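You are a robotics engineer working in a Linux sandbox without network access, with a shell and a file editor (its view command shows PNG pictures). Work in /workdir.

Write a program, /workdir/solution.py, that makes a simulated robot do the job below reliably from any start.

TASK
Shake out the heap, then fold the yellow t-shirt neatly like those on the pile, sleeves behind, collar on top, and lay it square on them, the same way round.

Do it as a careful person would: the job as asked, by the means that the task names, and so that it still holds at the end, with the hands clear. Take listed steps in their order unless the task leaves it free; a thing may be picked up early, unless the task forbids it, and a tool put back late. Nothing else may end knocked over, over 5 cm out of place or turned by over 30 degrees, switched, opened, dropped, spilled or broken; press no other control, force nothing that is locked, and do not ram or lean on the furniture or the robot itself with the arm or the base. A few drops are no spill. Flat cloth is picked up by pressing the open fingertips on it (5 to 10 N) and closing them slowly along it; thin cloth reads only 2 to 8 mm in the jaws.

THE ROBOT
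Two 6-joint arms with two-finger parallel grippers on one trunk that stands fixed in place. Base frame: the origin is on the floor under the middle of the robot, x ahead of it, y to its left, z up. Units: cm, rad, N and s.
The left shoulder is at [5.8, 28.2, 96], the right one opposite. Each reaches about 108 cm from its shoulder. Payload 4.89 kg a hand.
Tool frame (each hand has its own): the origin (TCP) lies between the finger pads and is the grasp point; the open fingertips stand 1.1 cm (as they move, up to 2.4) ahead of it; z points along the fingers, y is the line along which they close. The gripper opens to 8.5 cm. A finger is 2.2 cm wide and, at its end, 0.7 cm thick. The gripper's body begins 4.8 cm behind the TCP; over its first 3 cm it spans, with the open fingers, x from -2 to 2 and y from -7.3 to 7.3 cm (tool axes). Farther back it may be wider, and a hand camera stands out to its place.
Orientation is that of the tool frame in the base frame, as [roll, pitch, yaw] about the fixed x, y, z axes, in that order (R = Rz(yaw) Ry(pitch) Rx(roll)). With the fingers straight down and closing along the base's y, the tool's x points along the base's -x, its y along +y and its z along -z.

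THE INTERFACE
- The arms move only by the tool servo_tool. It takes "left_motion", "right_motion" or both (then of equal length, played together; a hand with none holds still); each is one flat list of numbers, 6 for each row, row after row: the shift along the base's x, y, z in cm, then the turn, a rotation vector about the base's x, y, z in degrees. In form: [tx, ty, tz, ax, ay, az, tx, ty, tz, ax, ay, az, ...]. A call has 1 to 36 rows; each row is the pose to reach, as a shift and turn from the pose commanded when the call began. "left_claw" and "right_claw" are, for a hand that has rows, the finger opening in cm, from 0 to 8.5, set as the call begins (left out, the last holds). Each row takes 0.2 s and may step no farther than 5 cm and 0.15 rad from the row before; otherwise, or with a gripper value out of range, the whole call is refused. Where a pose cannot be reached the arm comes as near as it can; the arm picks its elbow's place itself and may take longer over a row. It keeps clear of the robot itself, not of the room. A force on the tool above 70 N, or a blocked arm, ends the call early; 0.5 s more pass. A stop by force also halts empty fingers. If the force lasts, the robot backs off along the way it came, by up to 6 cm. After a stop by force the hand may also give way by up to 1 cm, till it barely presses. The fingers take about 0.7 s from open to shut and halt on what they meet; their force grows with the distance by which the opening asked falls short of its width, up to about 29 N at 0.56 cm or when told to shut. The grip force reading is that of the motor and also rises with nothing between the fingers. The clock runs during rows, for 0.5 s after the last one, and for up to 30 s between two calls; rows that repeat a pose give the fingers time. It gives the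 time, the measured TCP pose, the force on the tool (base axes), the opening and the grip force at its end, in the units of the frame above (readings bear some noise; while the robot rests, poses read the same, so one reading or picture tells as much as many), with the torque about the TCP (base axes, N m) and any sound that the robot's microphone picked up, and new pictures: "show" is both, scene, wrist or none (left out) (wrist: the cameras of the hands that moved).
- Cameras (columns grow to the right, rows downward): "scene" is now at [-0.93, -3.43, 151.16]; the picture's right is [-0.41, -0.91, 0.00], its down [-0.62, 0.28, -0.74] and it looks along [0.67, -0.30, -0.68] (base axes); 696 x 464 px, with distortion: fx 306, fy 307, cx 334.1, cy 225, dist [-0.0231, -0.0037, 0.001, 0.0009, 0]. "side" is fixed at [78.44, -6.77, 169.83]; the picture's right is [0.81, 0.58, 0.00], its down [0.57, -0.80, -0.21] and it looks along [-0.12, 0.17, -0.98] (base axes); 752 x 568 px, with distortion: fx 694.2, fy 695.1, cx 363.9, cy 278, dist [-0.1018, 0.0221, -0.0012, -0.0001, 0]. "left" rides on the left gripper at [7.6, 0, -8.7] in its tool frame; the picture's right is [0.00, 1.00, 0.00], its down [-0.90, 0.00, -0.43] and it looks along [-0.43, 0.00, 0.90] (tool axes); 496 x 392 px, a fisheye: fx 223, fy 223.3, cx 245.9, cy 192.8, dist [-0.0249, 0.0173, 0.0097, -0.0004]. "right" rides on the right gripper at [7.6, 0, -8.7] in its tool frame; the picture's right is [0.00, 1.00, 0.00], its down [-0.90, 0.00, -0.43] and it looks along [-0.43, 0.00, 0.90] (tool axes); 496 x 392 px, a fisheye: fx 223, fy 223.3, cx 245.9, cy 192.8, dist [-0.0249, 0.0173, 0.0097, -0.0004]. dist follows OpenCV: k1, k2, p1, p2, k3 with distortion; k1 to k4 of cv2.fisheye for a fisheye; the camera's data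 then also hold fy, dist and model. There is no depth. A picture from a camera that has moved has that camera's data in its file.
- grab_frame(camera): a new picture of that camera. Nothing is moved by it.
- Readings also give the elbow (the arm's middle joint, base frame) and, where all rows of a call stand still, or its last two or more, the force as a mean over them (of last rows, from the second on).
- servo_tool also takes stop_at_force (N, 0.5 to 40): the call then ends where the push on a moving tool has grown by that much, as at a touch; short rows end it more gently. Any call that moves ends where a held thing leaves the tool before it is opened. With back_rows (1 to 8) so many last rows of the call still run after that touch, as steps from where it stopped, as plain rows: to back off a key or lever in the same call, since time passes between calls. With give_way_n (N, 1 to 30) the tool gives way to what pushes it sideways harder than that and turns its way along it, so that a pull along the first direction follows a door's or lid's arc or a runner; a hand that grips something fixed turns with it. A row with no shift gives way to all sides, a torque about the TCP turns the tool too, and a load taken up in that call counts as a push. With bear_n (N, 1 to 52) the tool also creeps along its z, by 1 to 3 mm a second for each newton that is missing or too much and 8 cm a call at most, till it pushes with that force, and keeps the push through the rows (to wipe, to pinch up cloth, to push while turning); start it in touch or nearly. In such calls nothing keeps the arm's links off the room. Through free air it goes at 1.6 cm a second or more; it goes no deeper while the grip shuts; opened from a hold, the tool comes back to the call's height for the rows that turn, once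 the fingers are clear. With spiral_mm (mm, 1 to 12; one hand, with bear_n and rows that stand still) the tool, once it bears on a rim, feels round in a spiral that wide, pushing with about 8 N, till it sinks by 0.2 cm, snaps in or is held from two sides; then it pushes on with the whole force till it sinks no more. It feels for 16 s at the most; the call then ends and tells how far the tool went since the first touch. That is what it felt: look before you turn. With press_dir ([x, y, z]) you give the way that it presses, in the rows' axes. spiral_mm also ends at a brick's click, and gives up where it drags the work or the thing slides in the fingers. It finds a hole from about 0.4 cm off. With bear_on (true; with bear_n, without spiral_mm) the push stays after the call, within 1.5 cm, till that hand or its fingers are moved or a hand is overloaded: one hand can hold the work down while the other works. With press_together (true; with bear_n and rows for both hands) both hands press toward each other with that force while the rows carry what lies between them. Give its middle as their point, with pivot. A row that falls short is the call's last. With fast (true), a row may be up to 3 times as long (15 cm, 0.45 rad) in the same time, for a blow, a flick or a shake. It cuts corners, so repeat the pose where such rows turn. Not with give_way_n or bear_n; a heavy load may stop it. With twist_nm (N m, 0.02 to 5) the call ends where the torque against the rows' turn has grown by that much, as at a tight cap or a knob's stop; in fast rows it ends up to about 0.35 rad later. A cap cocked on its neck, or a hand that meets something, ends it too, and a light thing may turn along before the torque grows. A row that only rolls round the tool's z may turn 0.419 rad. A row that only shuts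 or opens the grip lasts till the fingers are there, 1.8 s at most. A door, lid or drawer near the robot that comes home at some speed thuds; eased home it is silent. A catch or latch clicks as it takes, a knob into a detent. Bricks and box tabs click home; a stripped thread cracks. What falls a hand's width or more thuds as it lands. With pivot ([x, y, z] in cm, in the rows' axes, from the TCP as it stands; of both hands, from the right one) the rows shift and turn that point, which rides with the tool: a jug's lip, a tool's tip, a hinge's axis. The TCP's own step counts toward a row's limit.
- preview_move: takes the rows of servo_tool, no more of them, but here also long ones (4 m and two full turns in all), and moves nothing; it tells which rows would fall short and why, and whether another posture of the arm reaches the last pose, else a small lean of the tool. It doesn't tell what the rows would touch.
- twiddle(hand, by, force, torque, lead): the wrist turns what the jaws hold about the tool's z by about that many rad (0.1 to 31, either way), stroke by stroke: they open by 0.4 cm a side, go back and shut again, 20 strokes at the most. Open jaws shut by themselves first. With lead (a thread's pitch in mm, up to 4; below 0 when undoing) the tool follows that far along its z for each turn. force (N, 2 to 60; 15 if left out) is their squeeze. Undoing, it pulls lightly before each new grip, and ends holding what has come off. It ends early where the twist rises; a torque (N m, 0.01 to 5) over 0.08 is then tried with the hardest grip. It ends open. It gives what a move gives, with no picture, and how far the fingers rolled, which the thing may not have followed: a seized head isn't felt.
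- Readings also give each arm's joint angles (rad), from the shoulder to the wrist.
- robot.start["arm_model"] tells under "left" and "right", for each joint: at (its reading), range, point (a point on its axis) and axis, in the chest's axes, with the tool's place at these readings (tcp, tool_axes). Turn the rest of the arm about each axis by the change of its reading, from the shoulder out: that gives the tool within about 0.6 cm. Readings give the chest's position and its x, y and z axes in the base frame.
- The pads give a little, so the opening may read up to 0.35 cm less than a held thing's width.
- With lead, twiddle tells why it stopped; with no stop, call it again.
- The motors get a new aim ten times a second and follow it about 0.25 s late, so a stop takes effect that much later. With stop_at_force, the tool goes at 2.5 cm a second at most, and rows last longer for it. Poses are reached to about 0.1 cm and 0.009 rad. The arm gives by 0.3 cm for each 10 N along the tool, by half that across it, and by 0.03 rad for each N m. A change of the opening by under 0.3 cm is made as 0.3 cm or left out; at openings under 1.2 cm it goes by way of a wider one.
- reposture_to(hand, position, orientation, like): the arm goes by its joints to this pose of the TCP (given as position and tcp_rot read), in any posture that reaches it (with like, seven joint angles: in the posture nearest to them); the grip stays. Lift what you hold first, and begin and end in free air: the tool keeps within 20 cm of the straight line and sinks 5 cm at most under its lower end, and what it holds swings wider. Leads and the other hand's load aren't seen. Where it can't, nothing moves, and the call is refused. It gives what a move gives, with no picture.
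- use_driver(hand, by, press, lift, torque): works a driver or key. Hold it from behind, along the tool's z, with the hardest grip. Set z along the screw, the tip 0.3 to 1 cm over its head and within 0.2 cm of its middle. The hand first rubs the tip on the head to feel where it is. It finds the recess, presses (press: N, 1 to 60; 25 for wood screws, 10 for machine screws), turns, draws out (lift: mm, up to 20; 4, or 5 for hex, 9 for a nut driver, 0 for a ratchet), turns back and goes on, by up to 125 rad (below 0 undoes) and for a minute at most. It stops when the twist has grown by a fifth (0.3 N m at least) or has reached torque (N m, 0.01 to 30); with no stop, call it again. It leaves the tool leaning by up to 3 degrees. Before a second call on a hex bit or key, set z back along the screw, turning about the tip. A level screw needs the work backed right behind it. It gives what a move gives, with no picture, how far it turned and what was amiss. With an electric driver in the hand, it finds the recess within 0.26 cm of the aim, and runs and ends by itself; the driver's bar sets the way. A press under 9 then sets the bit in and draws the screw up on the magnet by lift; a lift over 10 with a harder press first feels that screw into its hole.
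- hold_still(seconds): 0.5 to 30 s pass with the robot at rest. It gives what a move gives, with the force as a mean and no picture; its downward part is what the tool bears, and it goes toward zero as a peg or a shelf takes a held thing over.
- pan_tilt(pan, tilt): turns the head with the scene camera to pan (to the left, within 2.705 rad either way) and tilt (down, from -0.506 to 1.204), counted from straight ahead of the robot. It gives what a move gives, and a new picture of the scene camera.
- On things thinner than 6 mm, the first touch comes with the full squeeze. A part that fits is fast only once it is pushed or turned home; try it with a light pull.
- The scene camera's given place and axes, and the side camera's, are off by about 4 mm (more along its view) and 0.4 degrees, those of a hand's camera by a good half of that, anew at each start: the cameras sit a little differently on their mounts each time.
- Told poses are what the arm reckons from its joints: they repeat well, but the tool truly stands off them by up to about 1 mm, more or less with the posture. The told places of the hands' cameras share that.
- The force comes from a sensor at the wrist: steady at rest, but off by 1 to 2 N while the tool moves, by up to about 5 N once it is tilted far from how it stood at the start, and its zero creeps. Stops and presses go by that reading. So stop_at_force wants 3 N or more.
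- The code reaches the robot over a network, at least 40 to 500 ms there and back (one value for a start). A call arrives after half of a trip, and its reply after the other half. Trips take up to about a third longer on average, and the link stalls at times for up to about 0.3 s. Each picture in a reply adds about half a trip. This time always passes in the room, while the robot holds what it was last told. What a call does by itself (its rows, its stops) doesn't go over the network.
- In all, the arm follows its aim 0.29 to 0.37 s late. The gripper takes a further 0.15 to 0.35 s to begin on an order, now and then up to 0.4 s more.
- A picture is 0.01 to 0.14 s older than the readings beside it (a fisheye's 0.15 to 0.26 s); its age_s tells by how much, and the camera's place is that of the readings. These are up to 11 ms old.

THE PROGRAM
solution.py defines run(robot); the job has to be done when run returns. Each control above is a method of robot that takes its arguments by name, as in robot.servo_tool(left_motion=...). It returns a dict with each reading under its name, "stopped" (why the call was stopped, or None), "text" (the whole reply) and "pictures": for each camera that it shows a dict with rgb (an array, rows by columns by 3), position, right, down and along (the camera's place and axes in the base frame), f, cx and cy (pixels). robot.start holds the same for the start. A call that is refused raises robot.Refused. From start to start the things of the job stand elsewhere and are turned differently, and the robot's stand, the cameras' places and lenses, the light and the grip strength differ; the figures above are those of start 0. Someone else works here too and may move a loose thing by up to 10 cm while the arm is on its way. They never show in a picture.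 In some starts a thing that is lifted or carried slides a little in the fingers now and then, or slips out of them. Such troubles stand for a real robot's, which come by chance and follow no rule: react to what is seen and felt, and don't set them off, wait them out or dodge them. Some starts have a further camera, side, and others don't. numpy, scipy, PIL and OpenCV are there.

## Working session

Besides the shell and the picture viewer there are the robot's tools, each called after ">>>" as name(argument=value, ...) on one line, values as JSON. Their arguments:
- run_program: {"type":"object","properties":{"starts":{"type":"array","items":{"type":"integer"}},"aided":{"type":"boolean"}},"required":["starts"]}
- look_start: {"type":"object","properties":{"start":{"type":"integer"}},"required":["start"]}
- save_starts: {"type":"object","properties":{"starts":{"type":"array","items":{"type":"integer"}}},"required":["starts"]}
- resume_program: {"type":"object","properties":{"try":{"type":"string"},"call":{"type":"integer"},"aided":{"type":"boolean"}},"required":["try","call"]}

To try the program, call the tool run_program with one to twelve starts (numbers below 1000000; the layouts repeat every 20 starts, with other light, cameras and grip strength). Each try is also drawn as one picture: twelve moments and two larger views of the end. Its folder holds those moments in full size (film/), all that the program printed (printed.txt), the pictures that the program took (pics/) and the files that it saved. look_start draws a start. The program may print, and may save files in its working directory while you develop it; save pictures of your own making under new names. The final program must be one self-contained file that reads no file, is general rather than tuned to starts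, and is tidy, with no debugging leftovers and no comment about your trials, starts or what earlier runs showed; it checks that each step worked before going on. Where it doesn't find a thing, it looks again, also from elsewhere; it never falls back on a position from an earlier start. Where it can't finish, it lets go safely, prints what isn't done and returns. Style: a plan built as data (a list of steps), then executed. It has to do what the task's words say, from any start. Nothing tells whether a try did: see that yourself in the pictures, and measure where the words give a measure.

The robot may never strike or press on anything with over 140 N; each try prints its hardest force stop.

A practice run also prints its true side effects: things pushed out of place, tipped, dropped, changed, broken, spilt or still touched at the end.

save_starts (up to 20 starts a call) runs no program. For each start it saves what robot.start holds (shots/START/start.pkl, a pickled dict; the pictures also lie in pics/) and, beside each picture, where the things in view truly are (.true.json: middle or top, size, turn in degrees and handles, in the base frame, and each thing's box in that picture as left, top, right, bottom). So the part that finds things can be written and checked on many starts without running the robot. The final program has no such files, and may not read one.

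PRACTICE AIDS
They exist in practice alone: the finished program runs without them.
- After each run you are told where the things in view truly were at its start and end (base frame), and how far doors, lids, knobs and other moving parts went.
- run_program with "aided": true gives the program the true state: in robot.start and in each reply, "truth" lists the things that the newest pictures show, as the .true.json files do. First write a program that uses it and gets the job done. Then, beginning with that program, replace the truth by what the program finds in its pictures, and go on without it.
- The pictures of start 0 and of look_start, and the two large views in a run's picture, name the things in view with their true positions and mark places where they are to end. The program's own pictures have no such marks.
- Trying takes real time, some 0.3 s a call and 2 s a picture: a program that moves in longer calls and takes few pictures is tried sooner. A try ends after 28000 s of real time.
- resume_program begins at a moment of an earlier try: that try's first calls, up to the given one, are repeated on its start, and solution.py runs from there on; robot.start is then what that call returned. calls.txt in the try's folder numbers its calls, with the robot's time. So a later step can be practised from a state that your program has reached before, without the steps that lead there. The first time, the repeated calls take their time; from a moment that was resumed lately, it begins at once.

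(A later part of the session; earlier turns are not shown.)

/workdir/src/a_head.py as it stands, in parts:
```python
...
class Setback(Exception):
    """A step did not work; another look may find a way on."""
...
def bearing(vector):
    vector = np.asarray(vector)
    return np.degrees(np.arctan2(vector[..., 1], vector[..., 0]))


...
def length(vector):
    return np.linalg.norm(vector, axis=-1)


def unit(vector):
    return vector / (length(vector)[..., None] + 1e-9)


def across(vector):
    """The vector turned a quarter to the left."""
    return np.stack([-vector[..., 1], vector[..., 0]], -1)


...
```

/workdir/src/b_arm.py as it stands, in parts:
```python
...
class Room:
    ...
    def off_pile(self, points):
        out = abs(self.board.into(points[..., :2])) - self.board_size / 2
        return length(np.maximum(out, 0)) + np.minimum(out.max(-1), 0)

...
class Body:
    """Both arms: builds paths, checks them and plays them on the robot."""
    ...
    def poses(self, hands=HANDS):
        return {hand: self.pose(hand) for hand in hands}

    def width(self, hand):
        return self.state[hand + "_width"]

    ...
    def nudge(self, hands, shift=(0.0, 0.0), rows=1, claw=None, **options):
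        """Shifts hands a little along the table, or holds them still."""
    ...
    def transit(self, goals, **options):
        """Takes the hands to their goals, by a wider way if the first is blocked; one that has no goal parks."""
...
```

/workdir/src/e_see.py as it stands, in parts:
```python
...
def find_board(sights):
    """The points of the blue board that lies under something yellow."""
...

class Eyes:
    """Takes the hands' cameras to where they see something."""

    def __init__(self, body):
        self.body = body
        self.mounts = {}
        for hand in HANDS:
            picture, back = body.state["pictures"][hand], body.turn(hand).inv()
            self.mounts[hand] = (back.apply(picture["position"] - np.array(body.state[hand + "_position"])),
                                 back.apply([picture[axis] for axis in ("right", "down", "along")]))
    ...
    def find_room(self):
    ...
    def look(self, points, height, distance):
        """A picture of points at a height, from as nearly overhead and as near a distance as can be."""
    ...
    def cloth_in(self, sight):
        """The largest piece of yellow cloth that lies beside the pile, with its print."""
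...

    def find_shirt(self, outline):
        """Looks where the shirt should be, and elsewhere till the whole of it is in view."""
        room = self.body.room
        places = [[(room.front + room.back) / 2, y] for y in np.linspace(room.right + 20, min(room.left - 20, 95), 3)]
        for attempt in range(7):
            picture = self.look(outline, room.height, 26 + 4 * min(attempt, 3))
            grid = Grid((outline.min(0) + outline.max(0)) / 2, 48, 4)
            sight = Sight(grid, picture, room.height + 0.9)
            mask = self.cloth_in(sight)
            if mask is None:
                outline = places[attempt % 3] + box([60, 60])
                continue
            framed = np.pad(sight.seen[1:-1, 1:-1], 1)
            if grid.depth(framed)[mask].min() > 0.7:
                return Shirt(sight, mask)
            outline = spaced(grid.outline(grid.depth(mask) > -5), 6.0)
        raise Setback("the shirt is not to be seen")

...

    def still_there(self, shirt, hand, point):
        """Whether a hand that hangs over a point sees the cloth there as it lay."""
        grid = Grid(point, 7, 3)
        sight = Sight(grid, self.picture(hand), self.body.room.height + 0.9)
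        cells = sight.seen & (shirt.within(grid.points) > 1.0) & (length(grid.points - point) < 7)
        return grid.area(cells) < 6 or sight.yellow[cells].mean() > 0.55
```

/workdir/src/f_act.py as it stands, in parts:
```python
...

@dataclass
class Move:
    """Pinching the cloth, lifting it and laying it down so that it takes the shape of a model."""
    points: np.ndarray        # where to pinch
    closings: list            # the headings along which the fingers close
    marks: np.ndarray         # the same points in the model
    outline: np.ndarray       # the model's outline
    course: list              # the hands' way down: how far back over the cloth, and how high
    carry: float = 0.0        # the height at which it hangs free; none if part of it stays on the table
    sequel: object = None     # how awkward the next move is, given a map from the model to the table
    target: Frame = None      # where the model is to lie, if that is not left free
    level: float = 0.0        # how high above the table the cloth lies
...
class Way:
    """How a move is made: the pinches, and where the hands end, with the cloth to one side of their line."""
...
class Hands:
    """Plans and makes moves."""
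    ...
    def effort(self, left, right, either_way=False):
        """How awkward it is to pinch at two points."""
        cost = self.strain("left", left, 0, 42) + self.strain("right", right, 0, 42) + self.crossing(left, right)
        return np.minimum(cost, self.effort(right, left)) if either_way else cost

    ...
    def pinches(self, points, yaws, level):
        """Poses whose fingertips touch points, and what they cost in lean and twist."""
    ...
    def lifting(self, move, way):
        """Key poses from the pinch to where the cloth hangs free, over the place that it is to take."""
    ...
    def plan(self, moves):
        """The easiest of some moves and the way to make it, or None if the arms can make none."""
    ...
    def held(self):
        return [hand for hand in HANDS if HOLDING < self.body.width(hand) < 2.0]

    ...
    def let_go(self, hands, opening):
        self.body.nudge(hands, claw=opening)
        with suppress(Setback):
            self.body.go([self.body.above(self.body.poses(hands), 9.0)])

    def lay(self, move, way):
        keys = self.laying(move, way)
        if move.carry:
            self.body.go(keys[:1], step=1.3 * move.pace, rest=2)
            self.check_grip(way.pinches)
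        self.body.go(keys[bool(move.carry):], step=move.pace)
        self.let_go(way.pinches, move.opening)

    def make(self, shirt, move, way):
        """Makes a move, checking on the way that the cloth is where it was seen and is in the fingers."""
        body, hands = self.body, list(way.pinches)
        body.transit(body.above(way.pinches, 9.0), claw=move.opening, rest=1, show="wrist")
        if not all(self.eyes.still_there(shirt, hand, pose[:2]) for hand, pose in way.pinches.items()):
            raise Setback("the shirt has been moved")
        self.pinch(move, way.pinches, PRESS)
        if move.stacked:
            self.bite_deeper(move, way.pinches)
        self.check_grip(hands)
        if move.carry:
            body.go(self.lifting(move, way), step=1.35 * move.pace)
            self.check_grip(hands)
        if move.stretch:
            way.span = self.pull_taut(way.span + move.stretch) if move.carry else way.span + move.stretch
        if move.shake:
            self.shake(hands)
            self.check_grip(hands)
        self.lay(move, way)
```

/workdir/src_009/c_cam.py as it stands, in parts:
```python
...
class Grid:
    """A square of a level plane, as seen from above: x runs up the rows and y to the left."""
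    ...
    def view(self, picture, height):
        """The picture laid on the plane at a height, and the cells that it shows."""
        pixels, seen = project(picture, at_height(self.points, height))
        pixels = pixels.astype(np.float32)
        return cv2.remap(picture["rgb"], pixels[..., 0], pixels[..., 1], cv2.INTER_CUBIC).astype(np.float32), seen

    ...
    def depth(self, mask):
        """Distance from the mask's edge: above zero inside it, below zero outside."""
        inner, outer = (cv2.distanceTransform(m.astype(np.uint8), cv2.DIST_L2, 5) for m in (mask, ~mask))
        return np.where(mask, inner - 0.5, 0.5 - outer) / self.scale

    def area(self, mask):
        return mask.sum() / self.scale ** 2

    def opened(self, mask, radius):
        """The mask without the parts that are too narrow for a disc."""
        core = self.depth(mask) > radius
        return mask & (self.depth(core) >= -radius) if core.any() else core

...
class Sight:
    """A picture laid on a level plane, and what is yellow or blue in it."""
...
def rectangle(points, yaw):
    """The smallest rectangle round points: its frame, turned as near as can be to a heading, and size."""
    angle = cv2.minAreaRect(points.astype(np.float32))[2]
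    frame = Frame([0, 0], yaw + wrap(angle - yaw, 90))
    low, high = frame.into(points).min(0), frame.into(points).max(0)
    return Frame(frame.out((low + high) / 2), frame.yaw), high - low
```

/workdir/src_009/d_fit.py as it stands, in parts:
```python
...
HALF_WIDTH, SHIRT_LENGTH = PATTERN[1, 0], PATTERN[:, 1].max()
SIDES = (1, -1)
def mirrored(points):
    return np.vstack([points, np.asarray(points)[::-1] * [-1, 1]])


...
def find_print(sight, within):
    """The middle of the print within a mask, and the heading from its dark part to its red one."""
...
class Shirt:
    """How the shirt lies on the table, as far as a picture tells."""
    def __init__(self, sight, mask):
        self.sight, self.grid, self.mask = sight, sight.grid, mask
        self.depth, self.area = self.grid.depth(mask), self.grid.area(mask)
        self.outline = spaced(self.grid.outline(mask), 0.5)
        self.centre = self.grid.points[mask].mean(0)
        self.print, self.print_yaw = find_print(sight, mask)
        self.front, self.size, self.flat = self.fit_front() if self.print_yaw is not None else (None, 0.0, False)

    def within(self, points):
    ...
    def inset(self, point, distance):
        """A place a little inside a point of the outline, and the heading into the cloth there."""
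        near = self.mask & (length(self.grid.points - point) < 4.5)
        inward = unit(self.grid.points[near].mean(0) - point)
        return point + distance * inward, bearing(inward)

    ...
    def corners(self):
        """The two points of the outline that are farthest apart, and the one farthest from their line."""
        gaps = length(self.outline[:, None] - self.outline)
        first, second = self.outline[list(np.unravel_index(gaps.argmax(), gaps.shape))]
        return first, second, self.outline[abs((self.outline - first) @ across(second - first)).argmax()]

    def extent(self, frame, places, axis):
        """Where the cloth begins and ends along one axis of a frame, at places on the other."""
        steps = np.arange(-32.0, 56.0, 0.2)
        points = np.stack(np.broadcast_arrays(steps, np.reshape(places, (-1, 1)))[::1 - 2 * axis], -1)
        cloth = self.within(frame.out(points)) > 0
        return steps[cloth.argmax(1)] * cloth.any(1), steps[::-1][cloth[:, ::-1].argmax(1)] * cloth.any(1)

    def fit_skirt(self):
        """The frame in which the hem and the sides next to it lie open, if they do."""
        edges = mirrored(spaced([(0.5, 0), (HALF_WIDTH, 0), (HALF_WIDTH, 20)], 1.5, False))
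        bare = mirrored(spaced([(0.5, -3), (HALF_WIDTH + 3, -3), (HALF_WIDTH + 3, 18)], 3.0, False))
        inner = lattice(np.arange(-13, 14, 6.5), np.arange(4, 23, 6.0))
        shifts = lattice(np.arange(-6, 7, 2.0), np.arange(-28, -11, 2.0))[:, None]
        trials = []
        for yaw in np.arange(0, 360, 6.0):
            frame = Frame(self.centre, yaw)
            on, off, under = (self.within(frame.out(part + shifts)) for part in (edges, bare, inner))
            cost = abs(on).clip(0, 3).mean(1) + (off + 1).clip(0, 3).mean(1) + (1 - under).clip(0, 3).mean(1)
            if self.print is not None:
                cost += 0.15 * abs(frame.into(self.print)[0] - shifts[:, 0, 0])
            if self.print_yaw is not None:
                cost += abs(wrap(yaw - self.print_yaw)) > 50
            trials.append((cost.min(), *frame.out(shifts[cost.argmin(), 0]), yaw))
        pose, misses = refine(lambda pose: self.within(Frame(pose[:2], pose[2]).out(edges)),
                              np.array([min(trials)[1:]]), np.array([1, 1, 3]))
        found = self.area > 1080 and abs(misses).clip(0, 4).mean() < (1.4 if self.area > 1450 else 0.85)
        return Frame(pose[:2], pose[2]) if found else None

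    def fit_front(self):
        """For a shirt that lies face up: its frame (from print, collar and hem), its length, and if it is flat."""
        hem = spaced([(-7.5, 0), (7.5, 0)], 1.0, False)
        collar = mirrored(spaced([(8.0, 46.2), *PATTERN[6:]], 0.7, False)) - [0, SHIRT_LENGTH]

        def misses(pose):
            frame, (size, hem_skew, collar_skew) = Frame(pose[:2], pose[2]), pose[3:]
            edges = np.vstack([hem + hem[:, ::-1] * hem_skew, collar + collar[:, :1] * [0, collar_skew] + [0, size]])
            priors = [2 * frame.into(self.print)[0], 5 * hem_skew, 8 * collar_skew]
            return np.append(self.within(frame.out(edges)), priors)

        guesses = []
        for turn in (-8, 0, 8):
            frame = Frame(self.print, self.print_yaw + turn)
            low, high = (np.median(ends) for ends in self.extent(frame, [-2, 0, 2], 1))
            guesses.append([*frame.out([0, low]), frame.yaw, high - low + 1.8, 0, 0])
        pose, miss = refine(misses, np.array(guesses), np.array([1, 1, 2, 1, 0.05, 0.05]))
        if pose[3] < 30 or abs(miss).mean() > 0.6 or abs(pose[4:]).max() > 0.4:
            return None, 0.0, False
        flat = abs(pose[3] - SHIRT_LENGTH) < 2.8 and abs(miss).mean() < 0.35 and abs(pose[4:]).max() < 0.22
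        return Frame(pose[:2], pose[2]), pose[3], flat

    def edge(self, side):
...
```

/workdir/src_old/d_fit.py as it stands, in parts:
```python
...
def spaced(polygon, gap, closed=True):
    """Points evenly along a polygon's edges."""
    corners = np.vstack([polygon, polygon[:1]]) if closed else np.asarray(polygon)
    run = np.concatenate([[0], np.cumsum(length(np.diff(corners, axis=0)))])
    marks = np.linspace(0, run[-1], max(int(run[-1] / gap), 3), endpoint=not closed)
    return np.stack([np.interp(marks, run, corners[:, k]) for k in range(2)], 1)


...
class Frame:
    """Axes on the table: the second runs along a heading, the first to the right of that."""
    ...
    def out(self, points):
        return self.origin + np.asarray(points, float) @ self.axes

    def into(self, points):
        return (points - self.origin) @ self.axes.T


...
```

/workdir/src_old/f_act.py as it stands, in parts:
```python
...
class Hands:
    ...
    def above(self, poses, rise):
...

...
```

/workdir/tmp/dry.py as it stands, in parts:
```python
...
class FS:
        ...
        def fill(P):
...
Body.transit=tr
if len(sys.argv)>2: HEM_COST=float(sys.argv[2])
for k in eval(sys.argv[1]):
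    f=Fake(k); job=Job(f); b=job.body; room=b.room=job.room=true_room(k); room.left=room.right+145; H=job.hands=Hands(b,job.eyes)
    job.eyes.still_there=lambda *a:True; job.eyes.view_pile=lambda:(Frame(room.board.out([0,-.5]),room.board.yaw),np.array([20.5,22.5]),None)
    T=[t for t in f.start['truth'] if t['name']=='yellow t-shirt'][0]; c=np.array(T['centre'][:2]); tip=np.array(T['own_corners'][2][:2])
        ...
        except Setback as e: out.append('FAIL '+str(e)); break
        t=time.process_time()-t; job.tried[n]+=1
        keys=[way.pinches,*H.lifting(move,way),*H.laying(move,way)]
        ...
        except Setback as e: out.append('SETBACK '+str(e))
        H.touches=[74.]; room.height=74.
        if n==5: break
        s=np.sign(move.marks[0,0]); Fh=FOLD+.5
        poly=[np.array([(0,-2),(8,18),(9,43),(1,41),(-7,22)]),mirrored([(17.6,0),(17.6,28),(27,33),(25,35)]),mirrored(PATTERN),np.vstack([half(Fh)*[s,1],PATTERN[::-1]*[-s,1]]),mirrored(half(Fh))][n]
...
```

```bash
cd /workdir; python3 - <<'E'
def sub(f,a,b,n=1):
    s=open(f).read(); assert s.count(a)>=1,(f,a); open(f,'w').write(s.replace(a,b,n))
f='src/d_fit.py'
sub(f,'''        self.front, self.size, self.flat = self.fit_front() if self.print_yaw is not None else (None, 0.0, False)
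''','''        self.skirt, self.skirt_miss = self.fit_skirt() if self.area > 850 else (None, np.inf)
        self.front, self.size = self.fit_front() if self.print_yaw is not None else (None, 0.0)
''')
sub(f,'"""The frame in which the hem and the sides next to it lie open, if they do."""','"""The frame in which the hem and the sides next to it lie open, if they do, and how far they are off it."""')
sub(f,'''        found = self.area > 1080 and abs(misses).clip(0, 4).mean() < (1.4 if self.area > 1450 else 0.85)
        return Frame(pose[:2], pose[2]) if found else None
''','''        miss = abs(misses).clip(0, 4).mean()
        return Frame(pose[:2], pose[2]) if miss < (1.4 if self.area > 1420 else 1.12) else None, miss
''')
sub(f,'"""For a shirt that lies face up: its frame (from print, collar and hem), its length, and if it is flat."""','"""If the shirt lies face up at full length: its frame, from print, collar and hem, and that length."""')
sub(f,'''        if pose[3] < 30 or abs(miss).mean() > 0.6 or abs(pose[4:]).max() > 0.4:
            return None, 0.0, False
        flat = abs(pose[3] - SHIRT_LENGTH) < 2.8 and abs(miss).mean() < 0.35 and abs(pose[4:]).max() < 0.22
        return Frame(pose[:2], pose[2]), pose[3], flat
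''','''        flat = abs(pose[3] - SHIRT_LENGTH - 0.4) < 3.2 and abs(miss).mean() < 0.5 and abs(pose[4:]).max() < 0.22
        return (Frame(pose[:2], pose[2]), pose[3]) if flat else (None, 0.0)
''')
f='src/e_see.py'
s=open(f).read(); i=s.index("    def find_shirt"); j=s.index("    def still_there")
s=s[:i]+'''    def pile_moved(self, picture):
        """Whether a picture shows the board outside its known place; if so it is found anew."""
        room = self.body.room
        grid = Grid(room.board.origin, 32, 4)
        off = room.off_pile(grid.points)
        if grid.area(Sight(grid, picture, room.height + 1.1).azure & (off > 1.5) & (off < 10)) < 15:
            return False
        picture = self.look(room.board.out(box(room.board_size + 16)), room.height, 42)
        points = find_board([Sight(grid, picture, room.height + 1.1)])
        if points is not None:
            board, size = rectangle(points, room.board.yaw)
            if abs(size - room.board_size).max() < 3.0:
                room.board = board
        return True

    def find_shirt(self, outline):
        """Looks where the shirt should be, and elsewhere till the whole of it is in view.

        Gives None if there is no cloth beside the pile."""
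        room, shirt = self.body.room, None
        places = [[(room.front + room.back) / 2, y] for y in np.linspace(room.right + 20, min(room.left - 20, 95), 3)]
        for attempt in range(7):
            picture = self.look(outline, room.height, 26 + 4 * min(attempt, 3))
            self.pile_moved(picture)
            grid = Grid((outline.min(0) + outline.max(0)) / 2, 48, 4)
            sight = Sight(grid, picture, room.height + 0.9)
            mask = self.cloth_in(sight)
            if mask is not None:
                shirt = Shirt(sight, mask)
                if grid.depth(np.pad(sight.seen[1:-1, 1:-1], 1))[mask].min() > 0.7:
                    break
                outline = spaced(grid.outline(grid.depth(mask) > -5), 6.0)
            elif places:
                outline = places.pop(0) + box([60, 60])
            else:
                break
        return shirt

    def view_pile(self, rise):
        """Measures the pile from overhead, at a height over its top."""
        room = self.body.room
        for _ in range(3):
            picture = self.look(room.board.out(box(room.board_size + 6)), room.pile_top + rise, 26)
            if not self.pile_moved(picture):
                break
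        grid = Grid(room.board.origin, 30, 5)
        sight = Sight(grid, picture, room.pile_top + rise)
        pieces = [piece for piece in grid.pieces(grid.opened(sight.yellow, 0.4), 100)
                  if room.off_pile(grid.points[piece].mean(0)) < 0]
        if not pieces:
            raise Setback("the pile is not to be seen")
        hull = grid.fill(grid.points[pieces[0]])
        mark, _ = find_print(sight, hull)
        low, high = np.percentile(room.board.into(grid.points[hull]), [0.3, 99.7], 0)
        return Top(low, high, grid.area(hull) / np.prod(high - low), None if mark is None else room.board.into(mark))

'''+s[j:]
s=s.replace('''class Eyes:
''','''@dataclass
class Top:
    """The top of the pile in the board's frame: its bounds, the share of them that it fills, and its print."""
    low: np.ndarray
    high: np.ndarray
    fill: float
    mark: np.ndarray


class Eyes:
''')
open(f,'w').write(s)
sub('src/f_act.py',"        if not all(self.eyes.still_there(shirt, hand, pose[:2]) for hand, pose in way.pinches.items()):","        if shirt and not all(self.eyes.still_there(shirt, hand, pose[:2]) for hand, pose in way.pinches.items()):")
E
cat > src/g_job.py <<'E'

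# ---------------------------------------------------------------- the job

FOLD = np.array([10.4, 9.5])   # how far from the middle the strip's edges are to lie, at the hem and at the collar
ROLL = 0.4                     # how far beyond the pinched line a fold comes to lie
HAND_GAP = 12.6                # between the hands that lift the strip
CONE = np.array([(0, -2), (9, 20), (8, 44), (-9, 44), (-10, 20)])
MOST_MOVES = 40


def trailing(run, drop):
    """The course that lays out cloth which hangs down by `drop` over a distance `run`."""
    return [(run, drop + 1), (run - 3, run - 1), (5, 5.2), (0, 1.2)]


def folding_effort(hands, place):
    """How awkward tucking the sides and lifting the strip are, with the shirt at a place."""
    tucks = [hands.effort(place(np.array([side * 9, 43])), place(np.array([side * 10, 2])), True) for side in SIDES]
    return tucks, hands.effort(place(np.array([-8, 23])), place(np.array([8, 23])))


def draping(hands, point, closing, **details):
    """One hand lifts the shirt, shakes it and drapes it at full length."""
    def sequel(place):
        return hands.effort(place(np.array([0, 41])), place(np.zeros(2)))

    return Move(np.array([point]), [closing], np.zeros((1, 2)), CONE, trailing(48, 50), 56.0, sequel,
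                shake=True, pace=3.5, **details)


def take_back(job):
    """A shirt that has come to lie badly on the pile is taken off it, each time by another spot."""
    room = job.room
    spot = np.roll([(6, 5), (0, -6), (-6, 5)], job.tried[0], 0)[0]
    return [draping(job.hands, room.board.out(spot), room.board.yaw + turn, level=room.pile_top - room.height + 0.8)
            for turn in (0, 90)]


def shake_out(job, shirt):
    """One hand takes an end that sticks out of the heap."""
    tips = shirt.tips() + [(corner, -20.0) for corner in shirt.corners()]
    ranked = sorted(tips, key=lambda tip: 0.5 * tip[0][0] - min(tip[1], 2.5))
    ranked = [tip for tip, _ in ranked if job.room.off_pile(tip) > 2.5]
    first = job.missed % max(len(ranked), 1)
    return [draping(job.hands, tip + 1.7 * unit(shirt.centre - tip), bearing(shirt.centre - tip) + 90, cost=40.0 * rank)
            for rank, tip in enumerate((ranked[first:] + ranked[:first])[:3])]


def spread(job, shirt):
    """Both hands take the ends of the draped shirt, or two corners of a half open one."""
    first, second, third = shirt.corners()
    if length(first - second) < 33:
        return []

    def sequel(place):
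        return 0.7 * job.hands.effort(place(np.array([-16, 1])), place(np.array([16, 1])))

    def holding(ends, marks, outline, run, drop, stretch, cost):
        points, inwards = zip(*(shirt.inset(end, 1.8) for end in ends))
        return Move(np.array(points), np.add(inwards, 90), np.array(marks), outline, trailing(run, drop), drop + 8,
                    sequel, stretch=stretch, shake=True, cost=cost)

    if shirt.area < 800 and job.tried[1] == job.missed:
        ends = sorted([first, second], key=lambda end: -(end - shirt.centre) @ across(shirt.centre))
        outline = mirrored([(17.6, 0), (17.6, 28), (27, 31), (27, 36)])
        return [holding(ends, [(-25, 34), (25, 34)], outline, run, 34, 5, 34 - run) for run in (34, 29)]
    outline = mirrored([(20, -2), (22, 36)])
    return [holding(ends[::order], [(-17, 34), (17, 34)], outline, 36, 42, 18, 0)
            for ends in ([first, third], [second, third]) if length(ends[0] - ends[1]) > 15 for order in (1, -1)]


def lay_flat(job, shirt):
    """Both hands take the corners of the hem, shake the shirt and lay it face up."""
    if shirt.skirt is None:
        return []
    across_it, up = shirt.skirt.into(shirt.outline).T
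    face = -1 if shirt.print is None and up.max() > 41 else 1
    points = np.array([shirt.inset(shirt.outline[np.argmax(side * across_it - 1.1 * up)], 2.4)[0] for side in SIDES])
    marks = np.array([(face * side * 15.8, 1.7) for side in SIDES])
    outline = mirrored([(17.6, 0), (17.6, 26), (22, 34), (14, 44), (6, 48)])

    def sequel(place):
        tucks, lift = folding_effort(job.hands, place)
        return np.minimum(*tucks) + 0.3 * lift

    return [Move(points, [bearing(points[0] - points[1]) + 90] * 2, marks, outline, trailing(run, 45), 52, sequel,
                 stretch=7, shake=True, cost=45 - run) for run in (45, 39)]


def tucked(shirt, side):
    """Whether a side of a flat shirt is folded under along a straight line at the right place."""
    line, bulge = shirt.edge(side)
    return bulge < 1.3 and (abs(line - FOLD) < [3.3, 2.1]).all()


def fold_line(shirt, side, edge):
    """Where to pinch, near hem and shoulder, for a side's edge to lie at distances from the middle."""
    spots = []
    for end, level in enumerate((2.4, shirt.size - 4.6)):
        present = side * shirt.extent(shirt.front, level, 0)[int(side > 0)][0]
        aside = side * min(edge[end] - ROLL, present - 1.0)
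        spots.append((aside, shirt.extent(shirt.front, aside, 1)[end][0] + (2.2, -2.4)[end]))
    spots = np.array(spots)
    return spots if spots[0, 1] < 6.5 and spots[1, 1] > shirt.size - 8 and min(side * spots[:, 0]) > 6.5 else None


def tuck_first_side(job, shirt):
    """Lifted along the fold and laid down again, the shirt drags that side and its sleeve under itself."""
    if shirt.front is None or (shirt.skirt_miss > 0.7 and min(shirt.edge(side)[1] for side in SIDES) > 1.3):
        return []
    moves = []
    for side in SIDES:
        marks = fold_line(shirt, side, FOLD)
        if marks is None:
            continue

        def sequel(place, side=side):
            tucks, lift = folding_effort(job.hands, place)
            return tucks[SIDES.index(-side)] + 1.3 * lift

        outline = np.array([(11, 0), (10, 46), (6, 48), (-6, 48), (-22, 39), (-22, 29), (-17.6, 27), (-17.6, 0)])
        course = [(29, 35), (24, 22), (14, 9), (10, 4.5), (5, 3.2), (0, 1.0)]
        moves.append(Move(shirt.front.out(marks), [shirt.front.yaw + 90] * 2, marks, outline * [side, 1], course, 42.0,
                          sequel, opening=4.8, stretch=5.5, pace=2.6, cost=8.0 * (shirt.edge(side)[1] < 1.3)))
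    return moves


def tuck_second_side(job, shirt):
    """The other fold is lifted just enough for its side to swing under."""
    moves = []
    for side in SIDES if shirt.front else ():
        edge = FOLD - [0.8, 0.3] * (shirt.edge(-side)[0] - FOLD)
        line, bulge = shirt.edge(side)
        spots = fold_line(shirt, side, edge)
        if tucked(shirt, -side) and (line - edge).max() + bulge > 2.0 and spots is not None:
            outline = mirrored([(FOLD[0], 0), (FOLD[1], SHIRT_LENGTH)])
            course = [(4.0, 6), (14.8, 15.0), (12.0, 8.7), (9.0, 4.5), (4.3, 3.2), (0, 1.0)]
            moves.append(Move(shirt.front.out(spots), [shirt.front.yaw + 90] * 2, spots - [1.1 * side, 0], outline,
                              course, target=shirt.front, opening=3.8, slide=tuple(-1.7 * side * shirt.front.axes[0]),
                              stretch=2.0, pace=2.2))
    return moves


def fold_onto_pile(job, shirt):
    """Lifted by its middle, the strip folds in half; it is trailed onto the pile with the chest up."""
    if not (shirt.front and all(tucked(shirt, side) for side in SIDES)):
        return []
    left, right = (shirt.edge(side)[0] for side in (-1, 1))
    if abs(left + right - 2 * FOLD).max() > 2.6 or abs(left - right)[1] > 3.0:
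        return []
    top = job.model = job.eyes.view_pile(-0.6)
    middle = (top.low + top.high) / 2
    turned = top.mark is not None and top.mark[1] > middle[1]
    pile = Frame(job.room.board.out(middle), job.room.board.yaw + 180 * turned)
    hem, collar = shirt.front.out(np.column_stack([(right - left) / 2, [0, shirt.size]]))
    strip = Frame(hem + (shirt.size / 2 - 0.8) * unit(collar - hem), bearing(collar - hem))
    marks = np.array([(-HAND_GAP / 2, 0), (HAND_GAP / 2, 0)])
    rise = job.room.pile_top - job.room.height
    course = [(back, height + rise) for back, height in ((25, 24), (22.5, 19.5), (13, 12), (4.5, 4.8), (0, 1.9))]
    return [Move(strip.out(marks), [strip.yaw] * 2, marks, box([20, 24]) + [0, 9], course, 25 + rise,
                 target=Frame(pile.out([0, -8.8]), pile.yaw), opening=5.0, stacked=True, pace=2.3)]


@dataclass
class Step:
    name: str
    moves: object   # the moves that would do this step; none if the shirt is not ready for it
    tries: int      # how often it is tried before the job goes back to an earlier step


PLAN = [
    Step("shake out the heap", shake_out, MOST_MOVES),
    Step("spread the shirt", spread, 5),
    Step("lay it flat, face up", lay_flat, 3),
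    Step("fold one side and its sleeve behind", tuck_first_side, 3),
    Step("fold the other side behind", tuck_second_side, 2),
    Step("fold it in half onto the pile", fold_onto_pile, 3),
]


class Job:
    """Works through the plan: after each move a look at the shirt tells which step it is ready for."""

    def __init__(self, robot):
        self.body = Body(robot)
        self.eyes = Eyes(self.body)
        self.room = self.hands = self.model = None
        self.tried = [0] * len(PLAN)
        self.reached = self.missed = 0
        self.shaken = False

    def begin(self):
        """Finds the table, the pile and the heap."""
        sights = self.eyes.find_room()
        self.room, self.hands = self.body.room, Hands(self.body, self.eyes)
        found = [(sight.grid, self.eyes.cloth_in(sight)) for sight in sights]
        middles = [grid.points[mask].mean(0) for grid, mask in found if mask is not None]
        return (np.median(middles, 0) if middles else self.room.board.origin + [30, 0]) + box([32, 32])

    def choose(self, shirt):
        """The latest step of the plan that the shirt is ready for and that the arms can do."""
        for number, step in reversed(list(enumerate(PLAN if shirt and self.shaken else PLAN[:1]))):
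            if self.tried[number] < step.tries:
                choice = self.hands.plan(step.moves(self, shirt) if shirt else take_back(self))
                if choice:
                    return number, *choice
        raise Setback("the shirt is out of reach")

    def recover(self):
        """After a setback the hands let go; cloth that still hangs from one is draped on the table first."""
        body, hands, outline = self.body, self.hands, None
        hanging = [hand for hand in hands.held() if body.pose(hand)[2] > self.room.height + 12][:1]
        hands.let_go([hand for hand in HANDS if hand not in hanging and body.width(hand) < 6.0], 4.0)
        for hand in hanging:
            pose = body.pose(hand)
            move = draping(hands, pose[:2], pose[3] + 90)
            _, centre, angle = hands.places(move, {hand: move.marks[0]})[0]
            way = Way({hand: pose}, centre, angle, 1.0, 0.0, Frame(centre, angle + 90))
            outline = way.place.out(move.outline)
            try:
                body.transit(hands.lifting(move, way)[-1])
                hands.lay(move, way)
            except Setback:
                hands.let_go([hand], 4.0)
        return outline

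    def lies_well(self):
        """Whether the shirt lies square within the pile's edges, with its print where theirs is."""
        model, top = self.model, self.eyes.view_pile(1.2)
        beyond = np.array([model.low - top.low, top.high - model.high])
        if top.mark is None or (model.mark is not None and length(top.mark - model.mark) > 4.0):
            return False
        return beyond.max() < 2.5 and beyond.sum(0).max() < 3.2 and top.fill > 0.85

    def work(self):
        outline = self.begin()
        for _ in range(MOST_MOVES):
            try:
                shirt = self.eyes.find_shirt(outline)
                outline = spaced(shirt.outline, 6.0) if shirt else outline
                self.reached, move, way = self.choose(shirt)
                self.tried[self.reached:] = [self.tried[self.reached] + 1] + [0] * (len(PLAN) - self.reached - 1)
                self.hands.make(shirt, move, way)
                self.shaken, self.missed, outline = True, 0, way.place.out(move.outline)
                if self.reached == len(PLAN) - 1 and self.lies_well():
                    return True
            except Setback as setback:
                print(f"{PLAN[self.reached].name}: {setback}")
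                self.missed += 1
                draped = self.recover()
                outline = outline if draped is None else draped
                if self.missed > 5:
                    break
        return False


def run(robot):
    job = Job(robot)
    try:
        if job.work():
            return
    except Setback as setback:
        print(setback)
    print("Not done:", "; ".join(step.name for step in PLAN[job.reached:]))
E
python3 - <<'E'
def sub(f,a,b,n=1):
    s=open(f).read(); assert s.count(a)>=1,(f,a); open(f,'w').write(s.replace(a,b,n))
f='/workdir/src/f_act.py'
sub(f,'''        self.body.nudge(hands, claw=opening)
        with suppress(Setback):
            self.body.go([self.body.above(self.body.poses(hands), 9.0)])
''','''        if hands:
            self.body.nudge(hands, claw=opening)
            with suppress(Setback):
                self.body.go([self.body.above(self.body.poses(hands), 9.0)])
''')
f='/workdir/tmp/dry.py'
sub(f,"job.eyes.view_pile=lambda:(Frame(room.board.out([0,-.5]),room.board.yaw),np.array([20.5,22.5]),None)","job.eyes.view_pile=lambda r:Top(np.array([-10,-11.5]),np.array([10.5,10.5]),.9,None); room.height=73.6; room.pile_top=78.6")
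sub(f,"job.tried[n]+=1","job.tried[n]+=1; job.shaken=True")
sub(f,"H.touches=[74.]; room.height=74.","H.touches=[73.6]; room.height=73.6; room.pile_top=78.6")
sub(f,"Fh=FOLD+.5","Fh=FOLD")
sub(f,"if len(sys.argv)>2: HEM_COST=float(sys.argv[2])\n","")
E
(python3 tmp/dry.py 'range(0,10)' > tmp/d0.txt 2>&1 &); python3 tmp/dry.py 'range(10,20)' > tmp/d1.txt 2>&1; sleep 5; cat tmp/d0.txt tmp/d1.txt
```

```text
0 197 A 15>10+ [0/0] L30/0 m2.6 0.5s | B 90>75+ [0/0 0/0] L24/0 m0.9 0.3s | Ch 75>90- [0/0 0/0] L66/0 m1.3 0.4s | D 0>82- [90/45 0/0] L48/0 m0.4 0.5s | E 85>85+ [0/0 0/0] L0/0 m2.6 0.2s | F 174>91- [0/25 0/0] L25/18 m0.2 0.5s
1 195 A 17>20+ [0/0] L24/0 m1.4 0.4s | B 100>75+ [0/0 0/0] L24/0 m1.0 0.3s | Ch 75>98- [0/0 0/0] L72/0 m0.8 0.3s | D 8>82- [75/40 0/0] L60/24 m0.5 0.7s | E 85>85+ [0/0 0/0] L18/0 m0.5 0.1s | F 170>93- [0/10 52/40] L48/6 m0.3 0.5s
2 184 A 0>0+ [0/0] L6/0 m1.1 0.4s | B 79>82+ [0/0 0/0] L24/0 m1.0 0.3s | Ch 82>52- [0/0 0/0] L36/6 m0.5 0.4s | D 143>98- [0/0 30/25] L36/0 m0.9 0.4s | E 95>95+ [0/0 0/0] L0/0 m2.6 0.2s | F 6>88- [0/0 0/25] L25/18 m0.1 0.8s
3 189 A 7>10+ [0/0] L24/0 m1.7 0.5s | B 90>75+ [0/0 0/0] L24/0 m0.9 0.3s | Ch 75>98- [0/0 0/0] L66/0 m1.2 0.4s | D 9>82+ [0/0 0/10] L18/12 m0.4 1.3s | E 80>80- [0/0 0/0] L12/0 m1.9 0.2s | F 169>103- [0/30 45/20] L36/6 m0.3 0.5s
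4 189 A 33>20+ [0/0] L30/0 m1.3 0.5s | B 100>98+ [0/0 0/0] L18/0 m1.1 0.3s | Ch 97>68- [0/0 0/0] L30/0 m0.9 0.7s | D 159>98- [0/0 0/5] L30/0 m1.0 0.6s | E 95>95+ [0/0 0/0] L0/0 m2.6 0.2s | F 6>88- [0/0 0/25] L25/18 m0.2 0.5s
5 187 A 12>10+ [0/0] L12/0 m1.0 0.5s | B 90>75+ [0/0 0/0] L24/6 m0.7 0.3s | Ch 75>82- [0/0 0/0] L60/6 m0.5 1.2s | D -6>82+ [0/5 0/5] L48/12 m-0.6 1.9s | E 80>80- [0/0 0/0] L0/0 m1.2 0.2s | F 170>82- [0/29 37/9] L42/12 m0.3 0.5s
6 194 A 13>10+ [0/0] L30/0 m1.7 0.5s | B 90>82+ [0/0 0/0] L24/0 m1.3 0.3s | Ch 82>90- [0/0 0/0] L66/0 m0.8 0.6s | D -0>82- [0/0 60/35] L54/0 m0.3 0.8s | E 85>85+ [0/0 0/0] L0/0 m2.6 0.1s | F 171>85- [0/15 52/30] L42/6 m0.2 0.5s
7 188 A 6>10+ [0/0] L24/0 m1.5 0.5s | B 90>90+ [0/0 0/0] L6/0 m0.9 0.3s | Ch 90>52- [0/0 0/0] L30/12 m0.5 0.6s | D 144>105- [0/0 0/0] L48/0 m0.9 0.4s | E 103>103+ [0/0 0/0] L0/0 m1.2 0.2s | F 14>92- [0/0 0/25] L25/18 m0.2 0.5s
8 181 A 11>10+ [0/0] L18/0 m1.0 0.5s | B 90>75+ [0/0 0/0] L24/6 m0.5 0.3s | Ch 75>8- [0/5 0/0] L66/36 m0.4 0.4s | D 99>90- [0/0 0/0] L36/0 m0.9 0.6s | E 88>88+ [0/0 0/0] L0/0 m2.6 0.1s | F -1>83- [15/5 0/25] L25/18 m0.2 0.7s
9 190 A -10>10+ [0/0] L18/0 m1.0 0.5s | B 90>90+ [0/0 0/0] L24/12 m0.5 0.3s | Ch 90>82- [0/0 0/25] L78/12 m-0.2 2.0s | D -5>15+ [0/0 37/25] L42/30 m0.1 0.6s | E 12>12- [0/0 0/0] L24/0 m1.2 0.2s | F 104>99- [0/0 0/15] L18/18 m0.1 0.4s
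10 185 A 3>0+ [0/0] L24/0 m1.1 0.4s | B 79>98+ [0/0 0/0] L36/36 m0.4 0.3s | Ch 97>0- [0/0 0/10] L78/30 m-0.4 0.6s | D 91>90- [0/0 0/0] L42/0 m0.9 0.5s | E 88>88+ [0/0 0/0] L0/0 m1.6 0.1s | F -1>90- [15/5 0/25] L25/18 m-0.1 0.7s
11 190 A 22>20+ [0/0] L30/0 m1.7 0.4s | B 100>98+ [0/0 0/0] L24/0 m1.9 0.3s | Ch 97>52- [0/0 0/0] L30/18 m1.1 0.5s | D 144>105- [0/0 0/5] L48/0 m0.9 0.4s | E 103>103+ [0/0 0/5] L5/0 m1.0 0.2s | F 14>91- [0/0 0/25] L25/18 m0.2 0.4s
12 190 A 0>0+ [0/0] L36/0 m0.9 0.4s | B 79>82+ [0/0 0/0] L6/0 m0.9 0.3s | Ch 82>45- [0/0 0/0] L30/6 m0.8 0.5s | D 136>105- [0/0 0/0] L42/0 m1.2 0.4s | E 103>103+ [0/0 0/0] L0/0 m2.6 0.1s | F 14>92- [0/0 0/35] L35/24 m0.1 0.5s
13 181 A -7>-10+ [0/0] L18/0 m1.0 0.4s | B 69>90+ [0/0 0/0] L48/48 m0.6 0.3s | Ch 90>98- [0/0 0/0] L66/0 m1.2 0.4s | D 9>30+ [0/0 0/0] L24/0 m0.4 0.6s | E 27>27- [0/0 0/0] L0/0 m2.6 0.1s | F 118>76- [0/0 7/35] L60/54 m0.5 0.3s
14 226 A 29>10+ [0/0] L12/0 m1.1 0.5s | B 90>82+ [0/0 0/0] L24/12 m0.7 0.3s | B 82>90+ [0/0 0/10] L42/30 m0.8 1.8s | Ch 90>98- [0/0 7/25] L72/24 m-0.5 2.0s | B 98>90+ [0/0 0/15] L42/30 m0.0 3.3s | Ch 90>98- [0/0 7/25] L72/24 m-0.5 2.2s | B 98>90+ [0/0 0/15] L42/30 m0.0 3.3s
15 185 A 3>10+ [0/0] L12/0 m0.8 0.4s | B 90>75+ [0/0 0/0] L24/6 m0.5 0.3s | Ch 75>0- [0/0 7/25] L66/12 m0.2 0.6s | D 89>82+ [0/0 0/0] L18/12 m0.1 0.5s | E 85>85- [0/0 0/0] L0/0 m2.1 0.2s | F -6>80- [15/0 0/30] L30/18 m0.0 0.7s
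16 188 A 34>10+ [0/0] L18/0 m1.6 0.4s | B 90>98+ [0/0 0/0] L30/30 m0.5 0.3s | Ch 97>8- [0/0 0/15] L78/36 m0.3 0.6s | D 99>90- [0/0 0/0] L42/0 m1.0 0.6s | E 88>88+ [0/0 0/0] L0/0 m2.1 0.1s | F -1>92- [15/5 0/25] L25/18 m0.1 0.7s
17 185 A -10>0+ [0/0] L12/0 m1.6 0.5s | B 79>90+ [0/0 0/0] L18/0 m0.9 0.3s | Ch 90>52- [0/0 0/5] L36/6 m-0.4 1.4s | D 143>98- [0/0 22/25] L36/0 m0.9 0.4s | E 95>95+ [0/0 0/0] L0/0 m2.6 0.2s | F 6>89- [0/0 0/25] L25/18 m0.1 0.7s
18 182 A -0>10+ [0/0] L24/0 m1.3 0.4s | B 90>90+ [0/0 0/0] L24/24 m0.9 0.3s | Ch 90>0- [0/0 0/0] L72/54 m-0.2 0.6s | D 91>90- [0/0 0/0] L48/0 m1.0 0.5s | E 88>88+ [0/0 0/0] L0/0 m0.8 0.1s | F -1>87- [15/5 0/25] L30/18 m0.2 0.6s
19 190 A 26>30+ [0/0] L18/0 m1.4 0.4s | B 109>90+ [0/0 0/0] L12/0 m0.8 0.3s | Ch 90>68- [0/0 0/10] L36/6 m-0.3 1.6s | D 159>90- [0/0 14/30] L36/0 m1.0 0.4s | E 88>88+ [0/0 0/0] L0/0 m2.6 0.2s | F -1>75- [0/10 0/25] L25/24 m0.1 0.7s
```

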